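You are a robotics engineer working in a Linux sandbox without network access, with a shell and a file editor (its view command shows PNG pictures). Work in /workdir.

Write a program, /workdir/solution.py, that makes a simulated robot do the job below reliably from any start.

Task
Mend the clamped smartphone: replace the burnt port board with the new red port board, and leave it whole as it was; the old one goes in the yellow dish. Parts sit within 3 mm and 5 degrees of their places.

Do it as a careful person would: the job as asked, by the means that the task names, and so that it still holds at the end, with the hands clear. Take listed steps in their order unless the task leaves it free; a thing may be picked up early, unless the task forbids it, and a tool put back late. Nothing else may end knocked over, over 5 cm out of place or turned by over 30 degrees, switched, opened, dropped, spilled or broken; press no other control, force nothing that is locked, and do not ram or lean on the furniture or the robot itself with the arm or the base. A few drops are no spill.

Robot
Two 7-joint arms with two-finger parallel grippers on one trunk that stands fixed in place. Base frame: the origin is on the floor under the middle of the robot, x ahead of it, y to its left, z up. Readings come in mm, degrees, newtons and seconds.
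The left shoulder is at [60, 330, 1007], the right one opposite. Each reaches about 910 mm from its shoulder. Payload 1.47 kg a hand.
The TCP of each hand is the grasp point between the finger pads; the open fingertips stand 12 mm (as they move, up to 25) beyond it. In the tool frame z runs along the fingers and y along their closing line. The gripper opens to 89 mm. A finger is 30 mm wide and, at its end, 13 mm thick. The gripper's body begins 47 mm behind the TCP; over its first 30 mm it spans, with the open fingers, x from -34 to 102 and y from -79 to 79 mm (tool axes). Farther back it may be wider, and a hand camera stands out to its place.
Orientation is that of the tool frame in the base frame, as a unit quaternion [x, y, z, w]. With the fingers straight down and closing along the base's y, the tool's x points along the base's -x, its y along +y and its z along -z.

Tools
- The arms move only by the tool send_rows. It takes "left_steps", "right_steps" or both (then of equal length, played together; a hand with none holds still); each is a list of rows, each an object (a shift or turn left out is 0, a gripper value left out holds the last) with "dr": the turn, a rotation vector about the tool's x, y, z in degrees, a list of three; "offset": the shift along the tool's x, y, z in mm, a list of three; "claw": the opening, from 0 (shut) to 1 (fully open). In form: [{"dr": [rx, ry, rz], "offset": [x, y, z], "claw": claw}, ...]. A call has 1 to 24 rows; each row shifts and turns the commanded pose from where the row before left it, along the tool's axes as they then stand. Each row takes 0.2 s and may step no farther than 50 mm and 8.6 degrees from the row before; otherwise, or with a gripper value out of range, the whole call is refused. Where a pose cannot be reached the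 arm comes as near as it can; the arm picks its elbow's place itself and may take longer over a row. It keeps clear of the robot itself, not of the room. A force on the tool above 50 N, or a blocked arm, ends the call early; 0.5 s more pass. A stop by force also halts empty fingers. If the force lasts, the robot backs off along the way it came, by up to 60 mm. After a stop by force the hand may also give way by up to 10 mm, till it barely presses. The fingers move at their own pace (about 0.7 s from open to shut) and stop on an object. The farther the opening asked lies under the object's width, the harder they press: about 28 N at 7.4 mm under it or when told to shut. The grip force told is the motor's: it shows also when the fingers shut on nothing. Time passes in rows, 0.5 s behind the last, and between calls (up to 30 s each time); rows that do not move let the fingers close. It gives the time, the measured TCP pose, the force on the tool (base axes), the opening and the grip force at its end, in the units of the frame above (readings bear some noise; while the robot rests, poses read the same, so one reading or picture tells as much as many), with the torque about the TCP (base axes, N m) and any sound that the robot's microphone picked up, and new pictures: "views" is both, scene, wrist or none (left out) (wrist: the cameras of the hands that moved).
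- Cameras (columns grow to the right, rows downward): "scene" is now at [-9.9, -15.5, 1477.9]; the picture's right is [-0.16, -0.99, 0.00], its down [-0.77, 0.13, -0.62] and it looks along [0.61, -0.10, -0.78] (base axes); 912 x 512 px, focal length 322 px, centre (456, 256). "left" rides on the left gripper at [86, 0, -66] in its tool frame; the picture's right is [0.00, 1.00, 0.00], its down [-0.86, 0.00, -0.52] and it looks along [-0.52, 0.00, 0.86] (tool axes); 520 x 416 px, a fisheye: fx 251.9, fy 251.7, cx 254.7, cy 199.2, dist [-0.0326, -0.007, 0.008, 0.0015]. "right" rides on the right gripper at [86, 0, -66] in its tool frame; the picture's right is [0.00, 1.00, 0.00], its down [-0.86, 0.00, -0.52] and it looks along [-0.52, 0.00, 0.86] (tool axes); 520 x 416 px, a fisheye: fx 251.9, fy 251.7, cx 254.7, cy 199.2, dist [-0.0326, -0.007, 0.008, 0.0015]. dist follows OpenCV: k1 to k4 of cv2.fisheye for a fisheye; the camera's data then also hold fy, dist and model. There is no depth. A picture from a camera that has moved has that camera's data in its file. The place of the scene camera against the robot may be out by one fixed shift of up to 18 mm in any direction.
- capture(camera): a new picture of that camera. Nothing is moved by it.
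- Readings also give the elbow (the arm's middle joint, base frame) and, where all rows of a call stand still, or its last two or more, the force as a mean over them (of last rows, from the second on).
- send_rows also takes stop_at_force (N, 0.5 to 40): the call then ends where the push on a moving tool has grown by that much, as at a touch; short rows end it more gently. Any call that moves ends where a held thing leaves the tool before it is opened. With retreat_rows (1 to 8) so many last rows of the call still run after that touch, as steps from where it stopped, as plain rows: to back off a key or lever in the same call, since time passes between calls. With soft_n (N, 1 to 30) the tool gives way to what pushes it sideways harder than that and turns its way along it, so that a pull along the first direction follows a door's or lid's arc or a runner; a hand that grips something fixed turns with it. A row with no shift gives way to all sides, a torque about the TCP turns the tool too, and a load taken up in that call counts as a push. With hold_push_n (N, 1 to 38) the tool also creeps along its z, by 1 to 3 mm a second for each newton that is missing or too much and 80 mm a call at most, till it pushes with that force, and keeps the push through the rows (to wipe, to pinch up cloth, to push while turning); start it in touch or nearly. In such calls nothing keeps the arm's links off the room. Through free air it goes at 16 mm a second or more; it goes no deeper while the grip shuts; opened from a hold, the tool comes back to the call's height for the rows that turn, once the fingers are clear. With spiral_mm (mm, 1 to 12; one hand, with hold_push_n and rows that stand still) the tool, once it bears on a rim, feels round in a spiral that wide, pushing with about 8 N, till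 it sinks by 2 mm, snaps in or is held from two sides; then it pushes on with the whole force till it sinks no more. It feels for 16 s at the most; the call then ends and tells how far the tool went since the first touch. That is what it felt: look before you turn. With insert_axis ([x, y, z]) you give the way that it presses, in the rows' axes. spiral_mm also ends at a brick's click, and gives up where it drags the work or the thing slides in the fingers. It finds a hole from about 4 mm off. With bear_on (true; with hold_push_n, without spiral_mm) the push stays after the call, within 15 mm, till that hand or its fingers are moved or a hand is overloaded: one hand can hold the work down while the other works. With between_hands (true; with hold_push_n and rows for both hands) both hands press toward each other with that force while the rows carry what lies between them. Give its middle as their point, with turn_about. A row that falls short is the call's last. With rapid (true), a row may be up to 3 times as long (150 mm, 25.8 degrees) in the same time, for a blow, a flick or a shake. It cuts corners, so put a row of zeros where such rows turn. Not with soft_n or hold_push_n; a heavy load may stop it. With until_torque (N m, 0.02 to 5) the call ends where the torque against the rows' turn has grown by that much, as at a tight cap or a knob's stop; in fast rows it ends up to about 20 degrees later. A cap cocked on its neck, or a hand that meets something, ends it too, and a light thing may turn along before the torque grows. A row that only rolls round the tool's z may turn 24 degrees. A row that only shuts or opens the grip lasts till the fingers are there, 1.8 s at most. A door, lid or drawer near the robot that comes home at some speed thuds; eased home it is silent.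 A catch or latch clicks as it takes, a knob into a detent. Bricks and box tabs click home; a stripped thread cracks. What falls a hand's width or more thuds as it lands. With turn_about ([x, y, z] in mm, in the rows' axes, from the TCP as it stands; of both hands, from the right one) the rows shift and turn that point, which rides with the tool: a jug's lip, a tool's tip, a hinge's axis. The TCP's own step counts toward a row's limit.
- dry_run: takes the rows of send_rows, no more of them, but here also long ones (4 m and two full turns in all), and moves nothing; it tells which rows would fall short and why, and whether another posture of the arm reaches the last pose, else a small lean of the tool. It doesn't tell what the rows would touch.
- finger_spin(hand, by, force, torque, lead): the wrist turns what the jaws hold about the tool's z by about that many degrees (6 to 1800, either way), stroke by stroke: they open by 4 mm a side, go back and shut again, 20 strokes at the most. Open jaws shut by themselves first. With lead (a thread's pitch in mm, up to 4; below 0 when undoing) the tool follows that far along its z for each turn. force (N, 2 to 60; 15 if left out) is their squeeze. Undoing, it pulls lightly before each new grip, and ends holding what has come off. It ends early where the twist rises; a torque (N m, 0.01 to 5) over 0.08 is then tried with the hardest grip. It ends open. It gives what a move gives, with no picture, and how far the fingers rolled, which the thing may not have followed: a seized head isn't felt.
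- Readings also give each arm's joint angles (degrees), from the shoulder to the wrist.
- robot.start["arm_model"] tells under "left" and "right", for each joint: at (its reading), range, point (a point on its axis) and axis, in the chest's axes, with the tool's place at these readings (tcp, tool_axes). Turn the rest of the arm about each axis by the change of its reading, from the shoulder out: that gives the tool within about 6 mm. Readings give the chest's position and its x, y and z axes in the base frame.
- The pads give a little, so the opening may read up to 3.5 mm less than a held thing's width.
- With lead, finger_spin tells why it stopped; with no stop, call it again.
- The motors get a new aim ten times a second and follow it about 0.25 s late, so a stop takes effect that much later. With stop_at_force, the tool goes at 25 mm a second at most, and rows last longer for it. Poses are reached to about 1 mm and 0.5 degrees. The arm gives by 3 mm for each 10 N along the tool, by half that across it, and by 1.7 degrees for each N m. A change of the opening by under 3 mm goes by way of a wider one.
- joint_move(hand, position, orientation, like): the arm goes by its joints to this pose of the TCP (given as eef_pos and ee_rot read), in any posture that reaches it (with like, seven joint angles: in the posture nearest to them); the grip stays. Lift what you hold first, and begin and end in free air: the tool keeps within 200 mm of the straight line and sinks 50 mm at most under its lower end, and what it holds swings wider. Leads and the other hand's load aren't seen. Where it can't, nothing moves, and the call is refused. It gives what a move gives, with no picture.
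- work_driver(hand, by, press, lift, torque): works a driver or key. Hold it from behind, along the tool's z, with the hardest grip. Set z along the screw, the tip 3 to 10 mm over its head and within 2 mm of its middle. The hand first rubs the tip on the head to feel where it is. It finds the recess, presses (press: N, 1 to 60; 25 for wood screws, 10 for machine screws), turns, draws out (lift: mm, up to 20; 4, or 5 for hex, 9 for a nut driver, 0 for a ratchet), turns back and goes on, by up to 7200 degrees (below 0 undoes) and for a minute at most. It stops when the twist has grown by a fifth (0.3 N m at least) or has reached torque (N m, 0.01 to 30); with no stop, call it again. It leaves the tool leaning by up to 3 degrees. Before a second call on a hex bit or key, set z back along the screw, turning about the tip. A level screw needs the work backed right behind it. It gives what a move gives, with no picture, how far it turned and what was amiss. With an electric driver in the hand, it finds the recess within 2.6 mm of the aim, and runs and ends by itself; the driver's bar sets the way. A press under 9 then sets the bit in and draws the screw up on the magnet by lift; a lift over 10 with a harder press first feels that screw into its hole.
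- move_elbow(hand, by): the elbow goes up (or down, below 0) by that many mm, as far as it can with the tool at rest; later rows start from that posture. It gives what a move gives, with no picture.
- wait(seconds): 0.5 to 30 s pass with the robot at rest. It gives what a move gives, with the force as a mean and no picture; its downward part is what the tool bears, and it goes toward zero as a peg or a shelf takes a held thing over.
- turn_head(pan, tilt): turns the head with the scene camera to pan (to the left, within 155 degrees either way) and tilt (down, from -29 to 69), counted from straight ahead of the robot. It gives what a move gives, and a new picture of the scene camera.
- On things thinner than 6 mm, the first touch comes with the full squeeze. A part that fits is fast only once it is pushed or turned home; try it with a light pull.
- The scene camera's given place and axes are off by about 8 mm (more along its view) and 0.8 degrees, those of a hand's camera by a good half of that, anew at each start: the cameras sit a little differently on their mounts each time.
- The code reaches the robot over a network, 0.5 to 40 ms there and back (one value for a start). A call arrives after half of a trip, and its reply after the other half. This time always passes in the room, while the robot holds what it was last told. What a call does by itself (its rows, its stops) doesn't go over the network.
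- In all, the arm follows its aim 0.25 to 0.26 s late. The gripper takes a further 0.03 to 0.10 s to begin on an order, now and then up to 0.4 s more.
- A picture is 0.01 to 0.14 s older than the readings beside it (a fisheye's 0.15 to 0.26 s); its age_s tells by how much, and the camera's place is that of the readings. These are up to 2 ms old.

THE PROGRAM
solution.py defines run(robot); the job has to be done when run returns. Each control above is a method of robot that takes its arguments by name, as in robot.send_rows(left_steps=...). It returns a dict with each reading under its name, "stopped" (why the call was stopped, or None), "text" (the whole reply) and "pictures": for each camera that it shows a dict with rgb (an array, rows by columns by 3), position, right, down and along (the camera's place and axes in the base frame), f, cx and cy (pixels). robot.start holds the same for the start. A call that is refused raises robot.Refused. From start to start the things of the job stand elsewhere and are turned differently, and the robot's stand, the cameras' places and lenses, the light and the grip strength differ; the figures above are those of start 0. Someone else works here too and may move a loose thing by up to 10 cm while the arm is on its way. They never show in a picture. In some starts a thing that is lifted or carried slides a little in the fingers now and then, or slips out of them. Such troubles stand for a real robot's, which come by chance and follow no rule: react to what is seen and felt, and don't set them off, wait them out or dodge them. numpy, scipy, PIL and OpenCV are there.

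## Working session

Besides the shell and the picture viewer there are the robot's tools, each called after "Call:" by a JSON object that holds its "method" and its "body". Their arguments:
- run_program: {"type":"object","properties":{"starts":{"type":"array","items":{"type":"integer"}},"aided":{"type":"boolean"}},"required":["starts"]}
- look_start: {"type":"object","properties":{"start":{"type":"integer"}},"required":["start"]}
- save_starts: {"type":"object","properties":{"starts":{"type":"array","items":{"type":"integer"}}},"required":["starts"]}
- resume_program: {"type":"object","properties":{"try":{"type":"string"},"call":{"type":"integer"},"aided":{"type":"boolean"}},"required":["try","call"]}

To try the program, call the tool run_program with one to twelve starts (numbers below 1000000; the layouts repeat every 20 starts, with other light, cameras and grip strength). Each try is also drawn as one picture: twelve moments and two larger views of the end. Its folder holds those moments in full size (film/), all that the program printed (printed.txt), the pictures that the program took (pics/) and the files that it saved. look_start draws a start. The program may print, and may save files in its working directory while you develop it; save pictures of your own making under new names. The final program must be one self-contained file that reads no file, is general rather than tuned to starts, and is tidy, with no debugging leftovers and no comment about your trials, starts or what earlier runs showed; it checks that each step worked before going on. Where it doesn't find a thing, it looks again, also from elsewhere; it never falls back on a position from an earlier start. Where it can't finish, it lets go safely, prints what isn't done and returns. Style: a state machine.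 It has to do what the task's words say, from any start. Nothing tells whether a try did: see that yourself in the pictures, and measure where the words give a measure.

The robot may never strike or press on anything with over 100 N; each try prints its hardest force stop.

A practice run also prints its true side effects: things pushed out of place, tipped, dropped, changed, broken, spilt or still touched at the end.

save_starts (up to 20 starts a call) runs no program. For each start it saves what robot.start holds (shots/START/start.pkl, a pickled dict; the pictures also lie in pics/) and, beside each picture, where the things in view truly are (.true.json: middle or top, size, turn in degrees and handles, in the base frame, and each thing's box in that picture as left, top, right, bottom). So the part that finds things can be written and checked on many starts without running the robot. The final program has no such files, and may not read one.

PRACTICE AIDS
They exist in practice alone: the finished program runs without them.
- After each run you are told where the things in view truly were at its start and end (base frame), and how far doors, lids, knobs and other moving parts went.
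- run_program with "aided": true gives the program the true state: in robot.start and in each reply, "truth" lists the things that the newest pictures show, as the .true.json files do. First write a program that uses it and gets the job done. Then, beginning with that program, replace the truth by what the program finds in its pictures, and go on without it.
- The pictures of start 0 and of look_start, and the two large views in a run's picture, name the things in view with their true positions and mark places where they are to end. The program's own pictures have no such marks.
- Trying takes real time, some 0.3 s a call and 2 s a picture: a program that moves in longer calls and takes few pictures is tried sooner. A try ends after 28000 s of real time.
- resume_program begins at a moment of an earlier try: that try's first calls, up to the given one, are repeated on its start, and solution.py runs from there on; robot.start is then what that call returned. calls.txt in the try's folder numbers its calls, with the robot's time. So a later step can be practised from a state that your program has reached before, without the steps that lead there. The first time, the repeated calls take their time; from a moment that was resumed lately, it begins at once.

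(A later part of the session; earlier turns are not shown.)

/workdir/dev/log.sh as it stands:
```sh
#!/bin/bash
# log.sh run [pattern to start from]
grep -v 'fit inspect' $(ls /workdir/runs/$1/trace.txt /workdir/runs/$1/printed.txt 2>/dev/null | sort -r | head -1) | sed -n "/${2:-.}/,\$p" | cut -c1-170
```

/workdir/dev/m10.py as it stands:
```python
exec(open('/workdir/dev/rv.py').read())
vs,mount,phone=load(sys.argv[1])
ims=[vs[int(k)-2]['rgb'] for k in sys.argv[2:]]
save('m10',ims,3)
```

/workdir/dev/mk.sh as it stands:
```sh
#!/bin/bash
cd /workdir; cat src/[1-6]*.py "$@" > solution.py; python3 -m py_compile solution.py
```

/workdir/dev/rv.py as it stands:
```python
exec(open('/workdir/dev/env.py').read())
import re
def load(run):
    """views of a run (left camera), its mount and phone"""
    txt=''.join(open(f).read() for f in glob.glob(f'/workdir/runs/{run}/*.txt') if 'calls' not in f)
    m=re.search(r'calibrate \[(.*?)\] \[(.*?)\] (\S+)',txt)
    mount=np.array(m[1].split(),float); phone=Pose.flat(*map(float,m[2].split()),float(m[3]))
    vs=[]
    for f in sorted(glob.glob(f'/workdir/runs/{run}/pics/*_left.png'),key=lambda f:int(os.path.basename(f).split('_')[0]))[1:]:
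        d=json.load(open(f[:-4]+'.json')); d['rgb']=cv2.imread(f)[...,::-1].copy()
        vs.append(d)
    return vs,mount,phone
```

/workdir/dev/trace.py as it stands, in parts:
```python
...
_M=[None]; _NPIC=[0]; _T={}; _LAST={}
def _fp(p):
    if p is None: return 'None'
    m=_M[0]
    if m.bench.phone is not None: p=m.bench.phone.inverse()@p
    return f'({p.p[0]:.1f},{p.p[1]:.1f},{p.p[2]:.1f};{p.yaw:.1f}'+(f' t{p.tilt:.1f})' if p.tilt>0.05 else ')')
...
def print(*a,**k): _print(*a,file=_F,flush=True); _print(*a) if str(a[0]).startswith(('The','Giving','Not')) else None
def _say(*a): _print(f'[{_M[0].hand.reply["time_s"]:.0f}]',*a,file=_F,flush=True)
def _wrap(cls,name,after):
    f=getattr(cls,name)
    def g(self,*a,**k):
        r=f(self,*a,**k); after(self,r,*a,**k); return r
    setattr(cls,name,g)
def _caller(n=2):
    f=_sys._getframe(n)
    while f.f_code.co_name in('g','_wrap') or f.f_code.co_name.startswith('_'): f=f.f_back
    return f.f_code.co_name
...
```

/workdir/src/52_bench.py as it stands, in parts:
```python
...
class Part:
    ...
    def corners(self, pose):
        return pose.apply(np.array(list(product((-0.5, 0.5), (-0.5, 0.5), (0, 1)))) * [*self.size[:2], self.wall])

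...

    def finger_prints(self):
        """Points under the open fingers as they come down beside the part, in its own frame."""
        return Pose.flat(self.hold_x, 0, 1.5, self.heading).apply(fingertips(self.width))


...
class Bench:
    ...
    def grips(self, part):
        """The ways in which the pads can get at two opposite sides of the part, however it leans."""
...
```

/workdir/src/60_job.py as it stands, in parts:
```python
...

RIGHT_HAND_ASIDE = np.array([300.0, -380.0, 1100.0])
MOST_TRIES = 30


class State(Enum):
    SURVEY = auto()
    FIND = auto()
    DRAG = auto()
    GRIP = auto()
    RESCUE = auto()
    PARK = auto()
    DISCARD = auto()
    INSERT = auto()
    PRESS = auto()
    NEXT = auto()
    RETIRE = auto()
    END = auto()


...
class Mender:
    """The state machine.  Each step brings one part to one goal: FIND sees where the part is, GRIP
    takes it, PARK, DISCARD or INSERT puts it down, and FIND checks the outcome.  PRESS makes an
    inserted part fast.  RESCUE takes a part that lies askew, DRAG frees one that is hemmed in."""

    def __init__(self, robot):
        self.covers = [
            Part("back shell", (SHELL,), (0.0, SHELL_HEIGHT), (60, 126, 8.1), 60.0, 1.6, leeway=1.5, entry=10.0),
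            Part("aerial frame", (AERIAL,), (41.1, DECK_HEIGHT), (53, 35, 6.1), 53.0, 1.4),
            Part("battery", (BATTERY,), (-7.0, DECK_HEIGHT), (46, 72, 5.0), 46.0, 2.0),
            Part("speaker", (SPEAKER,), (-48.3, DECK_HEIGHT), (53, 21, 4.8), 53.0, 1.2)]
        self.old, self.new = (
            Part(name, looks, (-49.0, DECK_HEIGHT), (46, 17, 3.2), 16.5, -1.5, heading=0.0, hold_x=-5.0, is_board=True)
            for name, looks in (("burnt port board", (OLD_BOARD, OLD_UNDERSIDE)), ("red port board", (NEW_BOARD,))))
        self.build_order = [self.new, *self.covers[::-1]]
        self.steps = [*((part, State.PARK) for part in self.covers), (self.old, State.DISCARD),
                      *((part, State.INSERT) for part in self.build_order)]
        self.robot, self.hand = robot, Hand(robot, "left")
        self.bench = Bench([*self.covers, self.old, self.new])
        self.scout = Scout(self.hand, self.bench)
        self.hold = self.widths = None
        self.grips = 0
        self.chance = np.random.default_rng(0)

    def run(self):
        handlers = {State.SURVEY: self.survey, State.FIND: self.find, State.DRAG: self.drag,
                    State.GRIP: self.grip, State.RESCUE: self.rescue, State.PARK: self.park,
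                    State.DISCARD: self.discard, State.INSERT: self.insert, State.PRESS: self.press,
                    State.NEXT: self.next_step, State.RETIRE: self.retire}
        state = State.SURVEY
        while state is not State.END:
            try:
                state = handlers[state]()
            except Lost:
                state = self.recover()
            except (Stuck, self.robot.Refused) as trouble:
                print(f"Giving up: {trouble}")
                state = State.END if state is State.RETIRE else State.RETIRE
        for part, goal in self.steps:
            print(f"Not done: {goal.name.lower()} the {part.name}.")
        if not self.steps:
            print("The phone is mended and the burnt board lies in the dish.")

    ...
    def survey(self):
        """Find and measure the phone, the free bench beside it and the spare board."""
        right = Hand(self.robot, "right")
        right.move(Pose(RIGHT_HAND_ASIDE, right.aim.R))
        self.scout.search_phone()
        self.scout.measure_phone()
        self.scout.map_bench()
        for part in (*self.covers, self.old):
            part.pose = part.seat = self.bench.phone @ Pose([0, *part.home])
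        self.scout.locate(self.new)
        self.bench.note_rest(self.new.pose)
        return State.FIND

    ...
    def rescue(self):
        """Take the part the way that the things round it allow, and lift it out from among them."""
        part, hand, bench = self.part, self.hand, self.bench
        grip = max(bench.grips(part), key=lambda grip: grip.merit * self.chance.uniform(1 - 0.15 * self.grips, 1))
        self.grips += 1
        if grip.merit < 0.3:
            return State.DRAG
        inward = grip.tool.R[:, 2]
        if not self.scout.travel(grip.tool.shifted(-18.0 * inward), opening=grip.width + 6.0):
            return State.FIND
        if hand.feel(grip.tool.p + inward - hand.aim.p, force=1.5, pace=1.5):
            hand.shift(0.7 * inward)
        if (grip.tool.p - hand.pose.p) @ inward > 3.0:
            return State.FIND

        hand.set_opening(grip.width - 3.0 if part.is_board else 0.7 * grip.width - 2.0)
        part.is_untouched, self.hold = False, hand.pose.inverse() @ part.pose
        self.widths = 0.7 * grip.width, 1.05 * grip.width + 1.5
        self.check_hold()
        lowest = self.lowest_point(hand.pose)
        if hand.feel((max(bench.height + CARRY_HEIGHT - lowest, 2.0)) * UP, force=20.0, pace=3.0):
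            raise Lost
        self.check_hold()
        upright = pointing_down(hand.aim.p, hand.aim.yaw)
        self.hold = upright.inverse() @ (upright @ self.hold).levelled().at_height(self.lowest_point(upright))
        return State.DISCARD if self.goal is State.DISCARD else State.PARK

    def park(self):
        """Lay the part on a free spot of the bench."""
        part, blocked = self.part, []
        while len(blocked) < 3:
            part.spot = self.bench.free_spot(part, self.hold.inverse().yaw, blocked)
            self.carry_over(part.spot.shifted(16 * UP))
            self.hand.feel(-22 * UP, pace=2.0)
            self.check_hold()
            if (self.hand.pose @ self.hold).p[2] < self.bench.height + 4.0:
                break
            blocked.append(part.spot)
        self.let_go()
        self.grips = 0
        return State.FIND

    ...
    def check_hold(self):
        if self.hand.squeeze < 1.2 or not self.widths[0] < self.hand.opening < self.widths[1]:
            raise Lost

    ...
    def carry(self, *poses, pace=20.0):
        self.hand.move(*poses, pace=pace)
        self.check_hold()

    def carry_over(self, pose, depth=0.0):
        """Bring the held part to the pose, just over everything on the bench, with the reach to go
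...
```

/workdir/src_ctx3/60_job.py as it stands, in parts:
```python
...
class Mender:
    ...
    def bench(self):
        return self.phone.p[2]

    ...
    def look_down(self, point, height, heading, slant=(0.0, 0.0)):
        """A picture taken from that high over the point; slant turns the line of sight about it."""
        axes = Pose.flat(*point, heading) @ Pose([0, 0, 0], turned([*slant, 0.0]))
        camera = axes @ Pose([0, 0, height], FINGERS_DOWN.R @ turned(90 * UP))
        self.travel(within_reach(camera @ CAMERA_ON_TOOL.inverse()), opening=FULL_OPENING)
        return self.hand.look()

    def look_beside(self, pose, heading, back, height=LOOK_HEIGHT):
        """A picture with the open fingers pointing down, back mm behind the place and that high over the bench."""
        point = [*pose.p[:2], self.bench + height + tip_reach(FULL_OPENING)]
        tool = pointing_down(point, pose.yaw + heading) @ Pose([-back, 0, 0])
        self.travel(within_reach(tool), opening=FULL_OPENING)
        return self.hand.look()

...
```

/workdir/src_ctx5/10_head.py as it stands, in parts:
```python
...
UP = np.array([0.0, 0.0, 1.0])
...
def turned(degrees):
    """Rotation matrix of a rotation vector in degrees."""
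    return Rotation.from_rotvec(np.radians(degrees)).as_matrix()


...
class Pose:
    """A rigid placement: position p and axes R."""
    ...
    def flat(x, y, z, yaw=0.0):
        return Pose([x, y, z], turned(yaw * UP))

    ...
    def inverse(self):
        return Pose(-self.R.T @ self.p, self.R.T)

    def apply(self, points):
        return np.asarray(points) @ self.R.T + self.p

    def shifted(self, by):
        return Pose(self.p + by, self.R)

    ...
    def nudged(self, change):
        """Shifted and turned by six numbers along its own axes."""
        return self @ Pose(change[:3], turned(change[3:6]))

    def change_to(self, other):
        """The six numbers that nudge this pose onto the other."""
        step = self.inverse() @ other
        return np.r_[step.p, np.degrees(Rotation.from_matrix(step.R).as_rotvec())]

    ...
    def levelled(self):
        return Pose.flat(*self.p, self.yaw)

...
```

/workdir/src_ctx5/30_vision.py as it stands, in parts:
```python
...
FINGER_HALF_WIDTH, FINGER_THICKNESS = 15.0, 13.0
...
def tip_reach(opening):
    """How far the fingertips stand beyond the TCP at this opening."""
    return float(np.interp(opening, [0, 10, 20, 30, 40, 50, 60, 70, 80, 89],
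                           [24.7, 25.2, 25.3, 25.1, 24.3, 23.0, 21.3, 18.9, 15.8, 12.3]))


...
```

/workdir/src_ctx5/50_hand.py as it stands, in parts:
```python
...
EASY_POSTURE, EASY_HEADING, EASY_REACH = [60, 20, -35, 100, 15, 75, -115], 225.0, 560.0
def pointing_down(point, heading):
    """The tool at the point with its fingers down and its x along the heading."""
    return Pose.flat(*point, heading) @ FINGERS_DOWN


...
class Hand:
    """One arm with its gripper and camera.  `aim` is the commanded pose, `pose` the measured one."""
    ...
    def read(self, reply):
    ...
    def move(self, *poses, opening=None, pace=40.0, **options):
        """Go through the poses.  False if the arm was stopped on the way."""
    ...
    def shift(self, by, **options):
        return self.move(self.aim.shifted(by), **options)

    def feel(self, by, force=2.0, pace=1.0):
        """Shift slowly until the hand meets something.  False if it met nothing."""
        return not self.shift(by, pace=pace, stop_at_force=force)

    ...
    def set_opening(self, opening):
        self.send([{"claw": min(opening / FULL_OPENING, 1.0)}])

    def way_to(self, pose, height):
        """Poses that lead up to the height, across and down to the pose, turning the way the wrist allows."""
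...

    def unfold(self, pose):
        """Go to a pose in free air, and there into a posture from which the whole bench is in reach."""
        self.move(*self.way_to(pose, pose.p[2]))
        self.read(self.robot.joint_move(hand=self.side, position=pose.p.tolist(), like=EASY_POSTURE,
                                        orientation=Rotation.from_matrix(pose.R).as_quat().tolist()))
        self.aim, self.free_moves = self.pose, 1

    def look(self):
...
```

View /workdir/runs/033_start105/film.png

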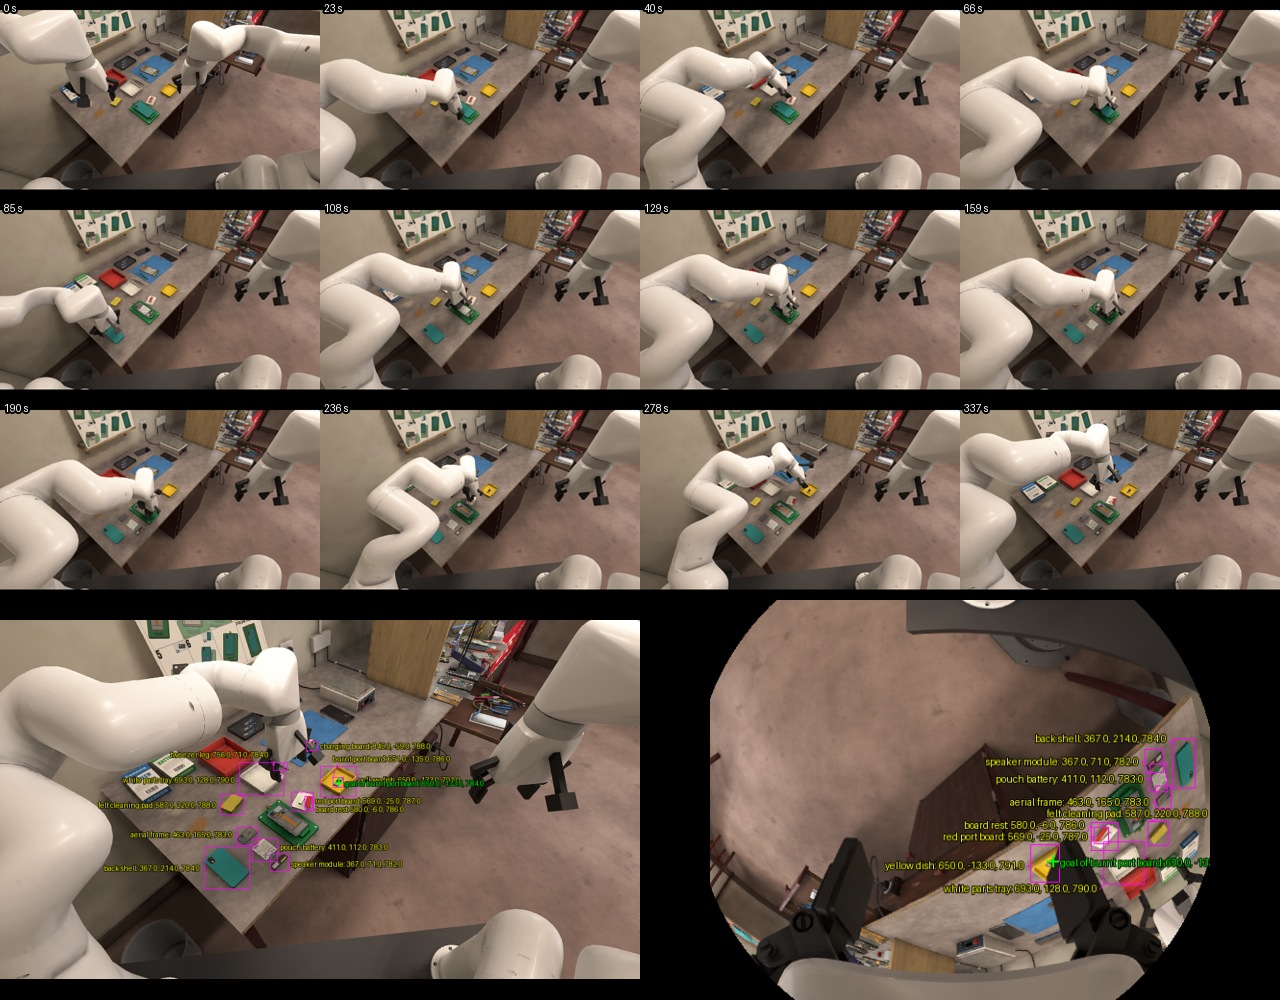

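```bash
cd /workdir; cat > dev/m14.py <<'E'
exec(open('/workdir/dev/env.py').read())
s=pickle.load(open(sorted(glob.glob('/workdir/shots/*/start.pkl'))[0],'rb'))
def fk(side,q):
    m=s['arm_model'][side]; T=Pose([0,0,0]); pts=[]
    for p,a,q0,qq in zip(m['point'],m['axis'],m['at'],q):
        R=turned(np.array(a)*(qq-q0)); pts.append(T.apply(p)+[0,0,1007]); T=T@Pose(p-R@p,R)
    return (T@Pose(m['tcp'],np.array(m['tool_axes']).T)).shifted([0,0,1007]),np.array(pts)
def ik(side,P,q0):
    r=np.array(s['arm_model'][side]['range'])
    f=lambda q:np.r_[fk(side,q)[0].change_to(P)*[1,1,1,5,5,5],0.01*(q-q0)]
    o=least_squares(f,q0,bounds=(r[:,0],r[:,1])); return o.x,np.abs(o.fun[:6]).max()
q=np.array(s['arm_model']['right']['at'])
for ph in ([495,43],[601,149]):
  for az in (45,):
    phone=Pose.flat(*ph,780,-45); c=phone.apply([0,20,130]); z=turned(az*UP)[:,0]
    for q0 in (q,[0,40,-20,100,0,0,0],[-20,60,60,90,0,0,0]):
      for roll in (-90,0,90):
        P=Pose(c-20*z,np.stack([UP,np.cross(z,UP),z],1)@turned(roll*UP))
        q0,e=ik('right',P,np.array(q0,float)); print(ph,az,roll,q0.round(),round(e,1),'elbow',fk('right',q0)[1][3].round(),'wrist',fk('right',q0)[1][5].round())
E
python3 dev/m14.py
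```

```text
[495, 43] 45 -90 [ 33.  45.   5. 134.  -9. -89. -93.] 0.0 elbow [ 264. -193. 1175.] wrist [ 317. -128.  834.]
[495, 43] 45 0 [  5.  53.  35. 135. -15. -85. -27.] 0.0 elbow [ 316. -277. 1149.] wrist [ 296. -107.  843.]
[495, 43] 45 90 [-20.  80.  64. 138. -20. -75.  25.] 0.0 elbow [ 351. -387. 1034.] wrist [272. -83. 878.]
[495, 43] 45 -90 [ 58.  48. -22. 134.  -2. -90. -73.] 0.0 elbow [ 211. -128. 1165.] wrist [ 336. -147.  837.]
[495, 43] 45 0 [ 34.  45.   4. 134.  -9. -89.  -3.] 0.0 elbow [ 262. -191. 1175.] wrist [ 318. -129.  834.]
[495, 43] 45 90 [  6.  52.  34. 135. -15. -85.  64.] 0.0 elbow [ 314. -274. 1151.] wrist [ 297. -108.  842.]
[495, 43] 45 -90 [  17.   48.   22.  135.  -12.  -87. -106.] 0.0 elbow [ 294. -237. 1166.] wrist [ 306. -117.  837.]
[495, 43] 45 0 [-12.  67.  54. 137. -19. -80. -48.] 0.0 elbow [ 344. -344. 1094.] wrist [281. -92. 859.]
[495, 43] 45 90 [-29. 103.  76. 140. -18. -68.  -1.] 0.0 elbow [ 332. -422.  930.] wrist [267. -78. 912.]
[601, 149] 45 -90 [ 106.   94.  -86.  107.  175.   46. -175.] 45.2 elbow [ 31. -35. 985.] wrist [374.  35. 960.]
[601, 149] 45 0 [  46.   35.   -6.  109.  175.   54. -173.] 0.0 elbow [ 211. -181. 1216.] wrist [420. -19. 985.]
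[601, 149] 45 90 [ 26.  36.  16. 109. 172.  53. -95.] 0.0 elbow [ 247. -224. 1213.] wrist [431. -30. 986.]
[601, 149] 45 -90 [ 59.  62. -28. 100.   0. -69. -65.] 0.0 elbow [ 224. -102. 1105.] wrist [449. -48. 841.]
[601, 149] 45 0 [ 37.  57.   4. 101.  -7. -68.  -1.] 0.0 elbow [ 278. -163. 1121.] wrist [426. -25. 834.]
[601, 149] 45 90 [ 12.  66.  40. 102. -13. -64.  60.] 0.0 elbow [ 331. -240. 1090.] wrist [399.   2. 845.]
[601, 149] 45 -90 [  27.   59.   17.  101.   -9.  -66. -101.] 0.0 elbow [ 299. -191. 1116.] wrist [416. -15. 835.]
[601, 149] 45 0 [  3.  74.  54. 103. -15. -61. -46.] 0.0 elbow [ 348. -274. 1056.] wrist [388.  13. 857.]
[601, 149] 45 90 [ -9. 106.  87. 107. -15. -53.  -2.] 0.0 elbow [ 346. -322.  925.] wrist [373.  28. 912.]
```

```bash
cd /workdir; python3 - <<'E'
s=open('dev/m14.py').read()
s=s[:s.index('for ph in')]+'''
for ph in ([495,43],[601,149]):
    phone=Pose.flat(*ph,780,-45); spit=Pose.flat(*phone.apply([-125,30,90]),70)@Pose([0,0,0],turned([0,25,0]))
    L=spit@Pose([0,0,25],turned([180,0,0]))
    q0,e=ik('left',L,np.array([60,20,-35,100,15,75,60.])); print('left',q0.round(),round(e,1),fk('left',q0)[1][[3,5]].round().tolist())
    for back in (43,120):
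      for roll in (-90,0,90):
        P=L@Pose([-back,0,25],np.stack([[0,0,-1],[0,1,0],[1,0,0]],1)@turned(roll*UP))
        q0,e=ik('right',P,np.array([30,30,10,110,-10,-50,roll*0.9])); print(ph,back,roll,q0.round(),round(e,1),'elbow',fk('right',q0)[1][3].round(),'wrist',fk('right',q0)[1][5].round(),P.R[:,0].round(2))
'''
open('dev/m14.py','w').write(s)
E
python3 dev/m14.py
```

```text
left [ 53.  -5. -40. 136.  27.  54.  66.] 0.0 [[97.0, 337.0, 1302.0], [392.0, 258.0, 1129.0]]
[495, 43] 43 -90 [ 28.  29.   9. 138. -38. -52. -85.] 0.0 elbow [ 222. -236. 1238.] wrist [ 333. -127.  924.] [-0.94  0.34  0.  ]
[495, 43] 43 0 [ 26.  29.  11. 138. -37. -51.   4.] 0.0 elbow [ 224. -240. 1238.] wrist [ 332. -126.  924.] [0.14 0.4  0.91]
[495, 43] 43 90 [ 23.  29.  14. 138. -37. -51.  93.] 0.0 elbow [ 227. -244. 1238.] wrist [ 330. -125.  924.] [ 0.94 -0.34  0.  ]
[495, 43] 120 -90 [ 23.  17.   5. 150. -47. -54. -80.] 0.0 elbow [ 182. -273. 1272.] wrist [ 315. -194.  957.] [-0.94  0.34  0.  ]
[495, 43] 120 0 [ 21.  17.   7. 150. -47. -54.   9.] 0.0 elbow [ 183. -275. 1272.] wrist [ 315. -194.  957.] [0.14 0.4  0.91]
[495, 43] 120 90 [ 20.  17.   8. 150. -47. -54.  99.] 0.0 elbow [ 184. -277. 1272.] wrist [ 314. -194.  957.] [ 0.94 -0.34  0.  ]
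left [ 37.  19. -44. 112.  37.  71.  46.] 0.0 [[186.0, 280.0, 1272.0], [506.0, 340.0, 1139.0]]
[601, 149] 43 -90 [ 22.  48.  20. 102. -48. -31. -77.] 0.0 elbow [ 286. -220. 1166.] wrist [450. -24. 926.] [-0.94  0.34  0.  ]
[601, 149] 43 0 [ 18.  49.  25. 103. -45. -29.   7.] 0.0 elbow [ 292. -230. 1164.] wrist [442. -21. 924.] [0.14 0.4  0.91]
[601, 149] 43 90 [ 15.  50.  31. 104. -41. -28.  91.] 0.0 elbow [ 298. -239. 1161.] wrist [434. -19. 924.] [ 0.94 -0.34  0.  ]
[601, 149] 120 -90 [ 21.  35.  13. 116. -53. -39. -70.] 0.0 elbow [ 251. -243. 1218.] wrist [434. -91. 960.] [-0.94  0.34  0.  ]
[601, 149] 120 0 [ 18.  35.  16. 117. -52. -38.  18.] 0.0 elbow [ 255. -250. 1218.] wrist [432. -90. 960.] [0.14 0.4  0.91]
[601, 149] 120 90 [ 15.  36.  21. 117. -51. -36. 105.] 0.0 elbow [ 259. -258. 1216.] wrist [428. -90. 959.] [ 0.94 -0.34  0.  ]
```

```bash
cd /workdir; cat > dev/edit.py <<'E'
class F:
    def __init__(s,p): s.p='/workdir/'+p; s.s=open(s.p).read()
    def __enter__(s): return s.rep
    def rep(s,a,b):
        assert s.s.count(a)==1,(a,s.s.count(a)); s.s=s.s.replace(a,b)
    def __exit__(s,t,*a):
        if t is None: open(s.p,'w').write(s.s)
E
python3 - <<'E'
exec(open('dev/edit.py').read())
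with F('src/50_hand.py') as rep:
    rep('''    def unfold(self, pose):
        """Go to a pose in free air, and there into a posture from which the whole bench is in reach."""
        self.move(*self.way_to(pose, pose.p[2]))
        self.read(self.robot.joint_move(hand=self.side, position=pose.p.tolist(), like=EASY_POSTURE,
                                        orientation=Rotation.from_matrix(pose.R).as_quat().tolist()))
        self.aim, self.free_moves = self.pose, 1
''','''    def swing(self, pose, posture):
        """Go through free air to the pose, with the joints as near to that posture as they can be."""
        self.read(self.robot.joint_move(hand=self.side, position=pose.p.tolist(), like=posture,
                                        orientation=Rotation.from_matrix(pose.R).as_quat().tolist()))
        self.aim, self.free_moves = self.pose, 1

    def unfold(self, pose):
        """Go to a pose in free air, and there into a posture from which the whole bench is in reach."""
        self.move(*self.way_to(pose, pose.p[2]))
        self.swing(pose, EASY_POSTURE)
''')
with F('src/52_bench.py') as rep:
    rep('''    def finger_prints(self):''','''    def overhang(self, hold):
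        """How far the part, held level at this pose in the tool, sticks out of the fingers for the other hand."""
        return -self.corners(hold)[:, 0].min() - FINGER_HALF_WIDTH if hold.tilt < 6.0 else 0.0

    def finger_prints(self):''')
with F('src/60_job.py') as rep:
    rep('''RIGHT_HAND_ASIDE = np.array([300.0, -380.0, 1100.0])
''','''RIGHT_HAND_ASIDE = np.array([300.0, -380.0, 1100.0])
PINCH_AXES, PINCH_POSTURE = [[0, 0, 1], [-1, 0, 0], [0, -1, 0]], [20, 25, 10, 130, -50, -45, -75]
LEAST_OVERHANG = 10.5
''')
    rep('''    RESCUE = auto()
''','''    RESCUE = auto()
    TURN_OVER = auto()
''')
    rep('''RESCUE takes a part that lies askew, DRAG frees one that is hemmed in."""''','''RESCUE takes a part that lies askew, DRAG frees one that is hemmed in,
    and TURN_OVER rights one that has fallen on its face."""''')
    rep("(46, 72, 5.0), 46.0, 2.0)","(46, 72, 5.0), 46.0, 1.3)")
    rep('''self.robot, self.hand = robot, Hand(robot, "left")''','''self.robot, self.hand, self.helper = robot, Hand(robot, "left"), Hand(robot, "right")''')
    rep('''                    State.GRIP: self.grip, State.RESCUE: self.rescue, State.PARK: self.park,
                    State.DISCARD: self.discard, State.INSERT: self.insert, State.PRESS: self.press,
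                    State.NEXT: self.next_step, State.RETIRE: self.retire}''','''                    State.GRIP: self.grip, State.RESCUE: self.rescue, State.TURN_OVER: self.turn_over,
                    State.PARK: self.park, State.DISCARD: self.discard, State.INSERT: self.insert,
                    State.PRESS: self.press, State.NEXT: self.next_step, State.RETIRE: self.retire}''')
    rep('''        right = Hand(self.robot, "right")
        right.move(Pose(RIGHT_HAND_ASIDE, right.aim.R))
''','''        self.helper.move(Pose(RIGHT_HAND_ASIDE, self.helper.aim.R))
''')
    rep('''        grip = max(bench.grips(part), key=lambda grip: grip.merit * self.chance.uniform(1 - 0.15 * self.grips, 1))
''','''
        def suits_turning(tool):
            must_turn = not part.is_face_up and self.goal is not State.DISCARD
            return must_turn and part.overhang(tool.inverse() @ part.pose) > LEAST_OVERHANG

        grip = max(bench.grips(part), key=lambda grip: (
            grip.merit * (1.5 if suits_turning(grip.tool) else 1.0) * self.chance.uniform(1 - 0.15 * self.grips, 1)))
''')
    rep('''        upright = pointing_down(hand.aim.p, hand.aim.yaw)
''','''        if suits_turning(grip.tool):
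            return State.TURN_OVER
        upright = pointing_down(hand.aim.p, hand.aim.yaw)
''')
    rep('''    def park(self):''','''    def turn_over(self):
        """The right hand pinches the free end of the part and rolls it face up; the left takes it back."""
        part, hand, helper = self.part, self.hand, self.helper
        place = Pose.flat(*self.bench.phone.apply([-125.0, 30.0, 90.0]), 70.0).nudged([0, 0, 0, 0, 25.0, 0])
        tool, width = place @ pointing_down([0, 0, tip_reach(0)], 0.0), hand.opening
        gap = FINGER_HALF_WIDTH + max(part.overhang(self.hold) - 12.0, 2.0)
        pinch = tool @ Pose([-gap - tip_reach(0), 0, self.hold.apply([0, 0, part.size[2] / 2])[2]], PINCH_AXES)
        self.carry_over((tool @ self.hold).levelled())
        self.carry(tool)
        aside, posture, back = helper.aim, helper.joints, -pinch.R[:, 2]
        helper.swing(pinch.shifted(120.0 * back + 60.0 * UP), PINCH_POSTURE)
        try:
            helper.move(pinch.shifted(60.0 * back), pinch.shifted(20.0 * back), opening=part.size[2] + 16.0, pace=20.0)
            if helper.feel(pinch.p - helper.aim.p, pace=2.0):
                return State.PARK
            helper.set_opening(part.size[2] - 2.5)
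            self.check_hold()
            hand.set_opening(width + 8.0)
            hand.move(tool.nudged([0, 0, -45.0, 0, 0, 0]), pace=10.0)
            helper.move(*(pinch.nudged([0, 0, 0, 0, 0, roll]) for roll in (90.0, 180.0)))
            hand.move(tool, pace=5.0, stop_at_force=2.5)
            hand.set_opening(width - 3.0)
            helper.set_opening(part.size[2] + 16.0)
            self.check_hold()
            return State.PARK
        finally:
            helper.shift(120.0 * back, opening=part.size[2] + 16.0, pace=15.0)
            helper.shift(60.0 * UP)
            helper.swing(aside, posture)

    def park(self):''')
E
cat > dev/flip.py <<'E'


# ---- development only: turn each parked part face down and picture it
_flipped=set()
_next=Mender.next_step
def _next2(s):
    p=s.part
    if p.name not in _flipped:
        _flipped.add(p.name)
        looks=p.looks; p.looks=(None,*looks)
        st=s.rescue(); p.looks=looks
        if st is State.TURN_OVER: st=s.turn_over()
        if st is State.PARK: s.park()
        for back in (75,0): s.scout.look_beside(p.pose.p,p.heading,back)
        _say('PICS',p.name,_NPIC[0],_fp(p.pose))
    if p is s.covers[-1]:
        s.steps=[(p,State.PARK),(s.old,State.PARK),(s.new,State.PARK)]
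    s.steps.pop(0); s.grips=0
    if not s.steps: s.scout.look_down(s.bench.phone.apply([-150,20,0]),210,s.bench.phone.yaw-45)
    return State.FIND if s.steps else State.RETIRE
Mender.next_step=_next2
E
cat >> dev/trace.py <<'E'
def _hs(s,r,op):
    m=_M[0]
    if _caller()=='turn_over': _say('   ',s.side,'open',round(op,1),'w',s.opening,'gf',s.squeeze,'f',s.force,'tips',m.bench.phone.inverse().apply(s.tips),'q',np.round(s.joints))
_wrap(Hand,'set_opening',_hs)
E
python3 -c "
import numpy as np
from scipy.spatial.transform import Rotation as R
print((np.stack([[0,0,-1],[0,1,0],[1,0,0]],1)@R.from_rotvec([0,0,-np.pi/2]).as_matrix()).round())"
dev/mk.sh dev/trace.py dev/flip.py
```

```text
[[ 0.  0.  1.]
 [-1.  0.  0.]
 [-0. -1.  0.]]
```

```bash
cd /workdir; python3 - <<'E'
exec(open('dev/edit.py').read())
with F('src/60_job.py') as rep:
    rep('''            helper.set_opening(part.size[2] - 2.5)
''','''            helper.set_opening(part.size[2] - 2.5)
            hand.read(helper.reply)
''')
    rep('''            helper.set_opening(part.size[2] + 16.0)
            self.check_hold()
''','''            self.check_hold()
            helper.set_opening(part.size[2] + 16.0)
''')
E
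dev/mk.sh dev/trace.py dev/flip.py
```

```text
(no output)
```

Call:
{"method": "run_program", "body": {"starts": [0,4], "aided": true}}

```text
start 0: the program ran to its end; ended at 311 s after 155 calls; force stops 0; side effects: none; picture: runs/034_start0/film.png
truly, at the start (base frame, mm): red port board middle [578.0, -41.0, 794.0], turned -26.0 degrees; back shell middle [495.0, 43.0, 807.0], turned -45.0 degrees; yellow dish top [651.0, -134.0, 784.0], turned -45.0 degrees; felt cleaning pad middle [587.0, 220.0, 788.0]; board rest middle [578.0, -41.0, 786.0], turned -26.0 degrees; white parts tray middle [693.0, 128.0, 790.0], turned -45.0 degrees; yellow dish middle [651.0, -134.0, 791.0], turned -45.0 degrees; steel tweezers middle [768.0, 81.0, 784.0], turned 50.0 degrees; tweezer leg middle [756.0, 71.0, 784.0], turned to -0.0 degrees (shut 0.0, open 4.0)
truly, at the end (base frame, mm): red port board middle [578.0, -41.0, 794.0], turned -26.0 degrees; speaker module middle [461.0, 8.0, 806.0], turned -45.0 degrees; pouch battery middle [490.0, 38.0, 807.0], turned -45.0 degrees; aerial frame middle [433.0, 149.0, 783.0], turned -118.0 degrees; back shell middle [368.0, 212.0, 784.0], turned 135.0 degrees; burnt port board middle [460.0, 8.0, 805.0], turned -45.0 degrees; yellow dish top [651.0, -134.0, 784.0], turned -45.0 degrees; board rest middle [578.0, -41.0, 786.0], turned -26.0 degrees; white parts tray middle [693.0, 128.0, 790.0], turned -45.0 degrees; yellow dish middle [651.0, -134.0, 791.0], turned -45.0 degrees; felt cleaning pad middle [587.0, 220.0, 788.0]; steel tweezers middle [768.0, 81.0, 784.0], turned 50.0 degrees; tweezer leg middle [756.0, 71.0, 784.0], turned to -0.0 degrees (shut 0.0, open 4.0); precision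 screwdriver middle [831.0, 47.0, 788.0], turned 39.0 degrees; charging board middle [845.0, -59.0, 788.0], turned -37.0 degrees; fitted battery middle [877.0, -16.0, 788.0], turned -37.0 degrees
truly, parts that move: tweezer leg turns from 0 (shut) to 4 (open) degrees: -0 at the start, -0 to -0 on the way, -0 at the end
The aerial frame left the fingers.
Giving up: the aerial frame was not found
Not done: park the aerial frame.
Not done: park the battery.
Not done: park the speaker.
Not done: discard the burnt port board.
Not done: insert the red port board.
Not done: insert the speaker.
Not done: insert the battery.
Not done: insert the aerial frame.
Not done: insert the back shell.

start 4: the program ran to its end; ended at 509 s after 289 calls; force stops 0; side effects: none; picture: runs/034_start4/film.png
truly, at the start (base frame, mm): red port board middle [648.0, 29.0, 794.0], turned -36.0 degrees; back shell middle [601.0, 149.0, 807.0], turned -45.0 degrees; yellow dish top [757.0, -28.0, 784.0], turned -45.0 degrees; board rest middle [648.0, 29.0, 786.0], turned -36.0 degrees
truly, at the end (base frame, mm): red port board middle [648.0, 29.0, 794.0], turned -36.0 degrees; speaker module middle [438.0, 195.0, 782.0], turned -44.0 degrees; pouch battery middle [515.0, 219.0, 783.0], turned -47.0 degrees; aerial frame middle [565.0, 272.0, 783.0], turned -45.0 degrees; back shell middle [472.0, 319.0, 784.0], turned 135.0 degrees; burnt port board middle [437.0, 222.0, 784.0], turned -32.0 degrees; yellow dish top [757.0, -28.0, 784.0], turned -45.0 degrees; board rest middle [648.0, 29.0, 786.0], turned -36.0 degrees; felt cleaning pad middle [693.0, 326.0, 788.0]; white parts tray middle [799.0, 234.0, 790.0], turned -45.0 degrees; yellow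 dish middle [757.0, -28.0, 791.0], turned -45.0 degrees; steel tweezers middle [874.0, 187.0, 784.0], turned 50.0 degrees; tweezer leg middle [862.0, 177.0, 784.0], turned to -0.0 degrees (shut 0.0, open 4.0); precision screwdriver middle [937.0, 153.0, 788.0], turned 39.0 degrees; charging board middle [951.0, 48.0, 788.0], turned -37.0 degrees; red scrap tray middle [905.0, 368.0, 800.0], turned -45.0 degrees
truly, parts that move: tweezer leg turns from 0 (shut) to 4 (open) degrees: -0 at the start, -0 to -0 on the way, -0 at the end
The battery left the fingers.
The burnt port board left the fingers.
Giving up: it found no way there; nothing moved
Not done: park the burnt port board.
Not done: park the red port board.
```

```bash
cd /workdir; dev/log.sh 034_start0 'FIND back shell -> NEXT' | head -70 | cut -c1-150 | grep -v 'fit grip\|lower_bes'; echo; dev/log.sh 034_start4 'FIND aerial frame -> NEXT' | grep -v 'fit grip\|lower_bes\|candid' | cut -c1-150
```

```text
[90] FIND back shell -> NEXT (-211.9,31.1,0.0;0.4) pop open 1 q [ 87. -38.]
[90]    plan merit 0.99 w 60.0 tips [-211.88   30.05    4.8 ] head -90 lean 0
[98]    feel rescue 1.5 False tips [-210.67   29.63    6.24] part  w 66.0
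[99]       TRUE back shell [-210.   31.    4.] 1 0
[99]    close 40.00000000000005 w 59.9 gf 28.1 tip 4.89 fz -0.2
[102]    feel rescue 20.0 False tips [-210.76   28.66   41.89] part (-212.1,30.0,37.0;0.4 t0.1) w 59.9
[102] RESCUE back shell -> TURN_OVER (-211.9,31.1,0.0;0.4) pop open 1 
[110]       TRUE back shell [-125.   29.   94.] -155 25
[110]    feel turn_over 2.0 False tips [-103.71  -11.93  114.71] part (-103.1,-10.1,115.5;-64.5 t64.8) w 23.6
[110]     right open 5.6 w 8.7 gf 20.4 f [-1.  -0.2  1. ] tips [-103.76  -11.91  115.11] q [ 24.  23.   9. 144. -41. -52. -84.]
[121]     left open 67.9 w 67.3 gf 0.0 f [ 0.1 -0.2  0.8] tips [-126.62   31.38   95.33] q [ 69.  -7. -56. 136.  25.  53.  68.]
[122]       TRUE back shell [-125.   28.   91.] -155 27
[122]       TRUE back shell [-124.   32.   95.] 25 157
[131]     left open 56.9 w 59.8 gf 8.9 f [ 1.7  0.  -0.1] tips [-124.4    31.33   92.76] q [ 68.  -6. -54. 136.  26.  53.  67.]
[131]     right open 24.1 w 23.6 gf 0.1 f [-0.2  0.5  0.2] tips [-105.28  -11.83  113.87] q [-13.  33.  51. 147. -28. -42.  71.]
[131] TURN_OVER back shell -> PARK (-211.9,31.1,0.0;0.4) pop open 1 
[147]       TRUE back shell [-202.   28.   50.] -157 171
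[149]       TRUE back shell [-210.   29.   23.] -180 178
[151]       TRUE back shell [-210.   29.    7.] -180 179
[151]    feel park 2.0 True tips [-209.98   27.93    4.67] part (-211.3,29.3,-0.2;0.0 t0.2) w 59.8
[152]       TRUE back shell [-210.   29.    4.] -180 180
[153] PARK back shell -> FIND (-211.3,29.3,-0.2;0.0 t0.2) pop open 1 
[158] PICS back shell 18 (-211.3,29.3,-0.2;0.0 t0.2)
[165]    unfold [61.3, 19.4, -33.2, 91.8, 11.0, 72.0, -109.1]
[170] FIND aerial frame -> GRIP (-0.1,41.1,23.4;-0.1) pop open 1 q [56. 23.]
[178]    close 43.0 w 53.3 gf 27.8 tip 1.47 fz 0.9
[179]     heard: pop
[179] GRIP aerial frame -> PARK (-0.0,41.1,23.4;-0.2) pop open 2 
[185]    feel park 2.0 True tips [-110.93   61.59    1.17] part (-110.7,61.5,-0.3;0.2 t0.2) w 53.3
[187] PARK aerial frame -> FIND (-110.7,61.5,-0.3;0.2 t0.2) pop open 2 
[193] FIND aerial frame -> NEXT (-110.3,61.5,0.0;0.3) pop open 2 q [55.  5.]
[193]    plan merit 0.99 w 53.0 tips [-110.32   61.95    2.8 ] head -90 lean 0
[202]    feel rescue 1.5 False tips [-110.96   61.47    2.56] part  w 41.2
[203]    close 22.5 w 34.3 gf 28.2 tip 1.95 fz 0.2
[206]    feel rescue 20.0 False tips [-110.54   60.9    38.55] part (-109.9,60.9,36.6;0.3) w 34.3
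[206] RESCUE aerial frame -> TURN_OVER (-110.3,61.5,0.0;0.3) pop open 2 
[211]       TRUE aerial frame [-124.   31.   90.] 115 25
[211]    feel turn_over 2.0 False tips [-119.1    15.97   97.31] part (-120.2,16.9,96.7;-154.7 t64.9) w 21.3
[211]     right open 3.6 w 6.2 gf 27.1 f [ 0.  -1.5  0.5] tips [-119.05   16.27   97.24] q [ 26.  29.  11. 138. -37. -51. -86.]
[221]     left open 42.3 w 42.4 gf 0.0 f [-0.4  0.9  0. ] tips [-123.77   29.81   89.98] q [ 64.  -5. -50. 136.  27.  54.  67.]
[222]       TRUE aerial frame [-127.   31.   92.] 115 157
[231]     left open 31.3 w 31.5 gf 0.9 f [-1.2  0.4  4. ] tips [-124.56   30.45   90.89] q [ 62.  -5. -49. 136.  26.  54.  67.]
[231]       TRUE aerial frame [-120.   31.    3.] -73 180
The aerial frame left the fingers.
[250]    candidates [] pic 24
[255]    candidates [] pic 25
[260]    candidates [] pic 26
[267]    candidates [] pic 27
[273]    candidates [] pic 28
[279]    candidates [] pic 29
[287]    candidates [] pic 30
[293]    candidates [] pic 31
[300]    candidates [] pic 32
[305]    candidates [] pic 33
Giving up: the aerial frame was not found
Not done: park the aerial frame.
Not done: park the battery.
Not done: park the speaker.
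Not done: discard the burnt port board.
Not done: insert the red port board.
Not done: insert the speaker.
Not done: insert the battery.
Not done: insert the aerial frame.
Not done: insert the back shell.

[198] FIND aerial frame -> NEXT (-113.3,61.8,0.0;0.4) pop open 2 q [49. 22.]
[198]    plan merit 0.99 w 53.0 tips [-113.33   62.31    2.8 ] head -90 lean 0
[207]    feel rescue 1.5 False tips [-113.95   62.12    2.49] part  w 40.7
[208]    close 22.5 w 34.1 gf 28.1 tip 1.93 fz 0.1
[212]    feel rescue 20.0 False tips [-113.88   62.05   39.63] part (-113.2,61.7,37.7;0.4) w 34.1
[212] RESCUE aerial frame -> TURN_OVER (-113.3,61.8,0.0;0.4) pop open 2 
[216]       TRUE aerial frame [-126.   32.   91.] 115 25
[216]    feel turn_over 2.0 False tips [-119.58   16.93   97.4 ] part (-120.8,18.0,97.1;-154.6 t65.0) w 21.5
[216]     right open 3.6 w 6.2 gf 26.9 f [-0.2  0.2 -0.8] tips [-119.41   16.67   98.46] q [ 20.  48.  22. 102. -48. -30. -78.]
[227]       TRUE aerial frame [-125.   31.   90.] 115 28
[227]     left open 42.1 w 42.4 gf 0.1 f [ 0.   0.3 -0.1] tips [-125.55   30.88   90.99] q [ 59.  37. -74. 110.  55.  86.  35.]
[228]       TRUE aerial frame [-126.   31.   93.] 115 158
[237]     left open 31.1 w 34.5 gf 11.0 f [-1.1 -0.7  0.8] tips [-125.2    30.28   89.29] q [ 59.  38. -75. 110.  56.  86.  34.]
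[237]     right open 22.1 w 21.9 gf 0.0 f [ 0.4 -0.5  0.5] tips [-119.44   17.09   98.35] q [ -2.  64.  67. 108.  18. -24.  14.]
[237] TURN_OVER aerial frame -> PARK (-113.3,61.8,0.0;0.4) pop open 2 
[250]       TRUE aerial frame [-112.   62.   21.] 0 177
[253]       TRUE aerial frame [-112.   62.    4.] 0 177
[253]    feel park 2.0 True tips [-112.54   62.15    0.36] part (-111.8,61.8,-1.6;0.3 t0.3) w 34.5
[254]       TRUE aerial frame [-112.   62.    3.] 0 180
[255] PARK aerial frame -> FIND (-111.8,61.8,-1.6;0.3 t0.3) pop open 2 
[262] PICS aerial frame 25 (-111.8,61.8,-1.6;0.3 t0.3)
[267] FIND battery -> GRIP (0.1,-6.9,23.4;0.1) pop open 2 q [50. 32.]
[274]     heard: pop
[274]    close 36.0 w 45.8 gf 25.3 tip 1.45 fz 0.7
[275] GRIP battery -> PARK (-0.3,-7.4,23.4;0.1) pop open 3 
[281]    feel park 2.0 True tips [-109.53   -9.98    1.35] part (-109.7,-10.5,-0.1;0.1) w 45.8
[283] PARK battery -> FIND (-109.7,-10.5,-0.1;0.1) pop open 3 
[288] FIND battery -> NEXT (-109.8,-10.1,0.0;0.1) pop open 3 q [55. 13.]
[288]    plan merit 0.99 w 46.0 tips [-109.81  -10.09    1.75] head -90 lean 0
[296]    feel rescue 1.5 False tips [-110.13  -10.21    1.36] part  w 52.1
[297]    close 30.20000000000004 w 45.9 gf 27.9 tip 0.57 fz 0.6
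[300]    feel rescue 20.0 False tips [-109.69  -10.89   37.67] part (-110.1,-10.8,37.1;0.1) w 45.9
[300] RESCUE battery -> TURN_OVER (-109.8,-10.1,0.0;0.1) pop open 3 
[302]    STOP stopped in row 6 (left hand): the held thing left the tool; the commanded pose is now the measured one f [ 0.8  0.8 -0.3] w 30.0
The battery left the fingers.
[314] FIND battery -> GRIP (-116.1,-8.0,0.0;28.8) pop open 3 q [53. 12.]
[322]    close 36.0 w 46.0 gf 25.3 tip 1.18 fz 0.1
[323] GRIP battery -> PARK (-116.2,-8.3,0.0;28.9) pop open 3 
[328]    feel park 2.0 True tips [-109.57  -10.68    0.98] part (-109.9,-10.4,-0.2;0.1 t0.1) w 46.0
[330] PARK battery -> FIND (-109.9,-10.4,-0.2;0.1 t0.1) pop open 3 
[335] FIND battery -> NEXT (-110.0,-10.5,0.0;0.2) pop open 3 q [51. 12.]
[339] FIND speaker -> GRIP (-0.4,-48.4,23.4;-0.0) pop open 3 q [53. 28.]
[348]    close 43.0 w 52.7 gf 25.9 tip 1.56 fz 0.4
[349]     heard: pop
[349] GRIP speaker -> PARK (-0.3,-48.4,23.4;-0.0) pop open 4 
[356]    feel park 2.0 True tips [-110.04  -71.94    1.63] part (-110.6,-72.2,0.1;0.0 t0.3) w 52.5
[357] PARK speaker -> FIND (-110.6,-72.2,0.1;0.0 t0.3) pop open 4 
[363] FIND speaker -> NEXT (-111.3,-72.2,0.0;-0.3) pop open 4 q [58.  6.]
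[363]    plan merit 0.94 w 53.0 tips [-111.34  -72.66    1.15] head -90 lean 0
[370]    feel rescue 1.5 False tips [-111.19  -72.64    0.7 ] part  w 58.8
[371]    close 35.100000000000016 w 52.7 gf 27.9 tip -0.04 fz 0.4
[374]    feel rescue 20.0 False tips [-111.2   -73.29   37.46] part (-111.4,-72.7,37.5;-0.3 t0.2) w 52.7
[374] RESCUE speaker -> PARK (-111.3,-72.2,0.0;-0.3) pop open 4 
[378]    feel park 2.0 True tips [-109.74  -72.47    0.26] part (-110.0,-71.9,0.1;0.2 t0.1) w 52.7
[380] PARK speaker -> FIND (-110.0,-71.9,0.1;0.2 t0.1) pop open 4 
[385] PICS speaker 42 (-110.0,-71.9,0.1;0.2 t0.1)
[391] FIND burnt port board -> GRIP (-0.2,-49.1,23.4;-0.2) pop open 4 q [59. 30.]
[397]    feel lower_to_board 1.5 True tips [ -5.3  -49.67  24.5 ] part  w 19.5
[399]    close 15.0 w 16.6 gf 4.5 tip 0.83 fz 2.5
[400]     heard: pop
[400] GRIP burnt port board -> PARK (-0.5,-48.9,23.4;-0.0) pop open 5 
[404]    STOP stopped in row 5 (left hand): the held thing left the tool; the commanded pose is now the measured one f [ 0.4  1.2 -0.6] w 14.4
[404]       TRUE burnt port board [-129.  -54.    4.] 12 20
The burnt port board left the fingers.
[415] FIND burnt port board -> RESCUE (-129.3,-55.0,2.5;12.1 t18.1) pop open 5 q [70.  6.]
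[415]    plan merit 0.05 w 46.0 tips [-128.83  -57.17    4.75] head -78 lean 0
[415] RESCUE burnt port board -> DRAG (-129.3,-55.0,2.5;12.1 t18.1) pop open 5 
[415]    way [-38.64 -10.35   0.  ]
[423]       TRUE speaker module [-109.  -71.    4.] 0 13
[423]       TRUE burnt port board [-129.  -53.    5.] 12 14
[423]    feel drag 2.0 True tips [-129.95  -53.99    7.79] part  w 0.1
[427]       TRUE speaker module [-147.  -81.    3.] 0 1
[427]       TRUE burnt port board [-166.  -64.    6.] 12 1
[427]    dragged tips [-168.04  -64.89    7.69] f [ 1.3 -0.8  2.5]
[428]       TRUE burnt port board [-168.  -64.    4.] 13 20
[428] DRAG burnt port board -> FIND (-167.9,-65.3,0.0;12.1) pop open 5 
[435] FIND burnt port board -> RESCUE (-167.4,-64.5,2.6;12.4 t17.6) pop open 5 q [50. -4.]
[435]    plan merit 0.58 w 16.5 tips [-166.44  -64.16    0.04] head 12 lean 0
[442]    feel rescue 1.5 True tips [-166.92  -64.55    4.65] part  w 22.6
[442] RESCUE burnt port board -> FIND (-167.4,-64.5,2.6;12.4 t17.6) pop open 5 
[448] FIND burnt port board -> RESCUE (-167.2,-64.4,2.8;12.6 t16.6) pop open 5 q [49. -4.]
[448]    plan merit 0.76 w 16.6 tips [-166.22  -64.01   -0.25] head 13 lean 0
[454]    feel rescue 1.5 True tips [-166.12  -63.93    4.45] part  w 22.5
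[455] RESCUE burnt port board -> FIND (-167.2,-64.4,2.8;12.6 t16.6) pop open 5 
Giving up: it found no way there; nothing moved
Not done: park the burnt port board.
Not done: park the red port board.
```

```bash
cd /workdir; grep PICS runs/034_start4/trace.txt; python3 dev/m10.py 034_start4 17 18 24 25 41 44; tail -3 runs/034_start4/calls.txt; tail -12 runs/034_start4/trace.txt | cut -c1-150
```

```text
[171] PICS back shell 18 (-211.7,29.9,0.2;0.0 t0.1)
[262] PICS aerial frame 25 (-111.8,61.8,-1.6;0.3 t0.3)
[385] PICS speaker 42 (-110.0,-71.9,0.1;0.2 t0.1)
286 499.1 s send_rows
287 504.5 s send_rows
288 509.1 s send_rows
[448] FIND burnt port board -> RESCUE (-167.2,-64.4,2.8;12.6 t16.6) pop open 5 q [49. -4.]
[448]    plan merit 0.76 w 16.6 tips [-166.22  -64.01   -0.25] head 13 lean 0
[454]    feel rescue 1.5 True tips [-166.12  -63.93    4.45] part  w 22.5
[455] RESCUE burnt port board -> FIND (-167.2,-64.4,2.8;12.6 t16.6) pop open 5 
[461]    fit inspect SHELL 1 4 (-212.3,29.3,-2.0;0.1) s0.43 v0.86 pic 52
[461]    candidates ['(-212.3,29.1,-2.0;-179.9 t0.7)'] pic 52
[467]    fit inspect SHELL 2 4 (-212.4,29.5,-1.8;-180.0 t0.7) s0.50 v0.79 pic 53
[472]    candidates [] pic 54
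[480]    candidates [] pic 55
Giving up: it found no way there; nothing moved
Not done: park the burnt port board.
Not done: park the red port board.
```

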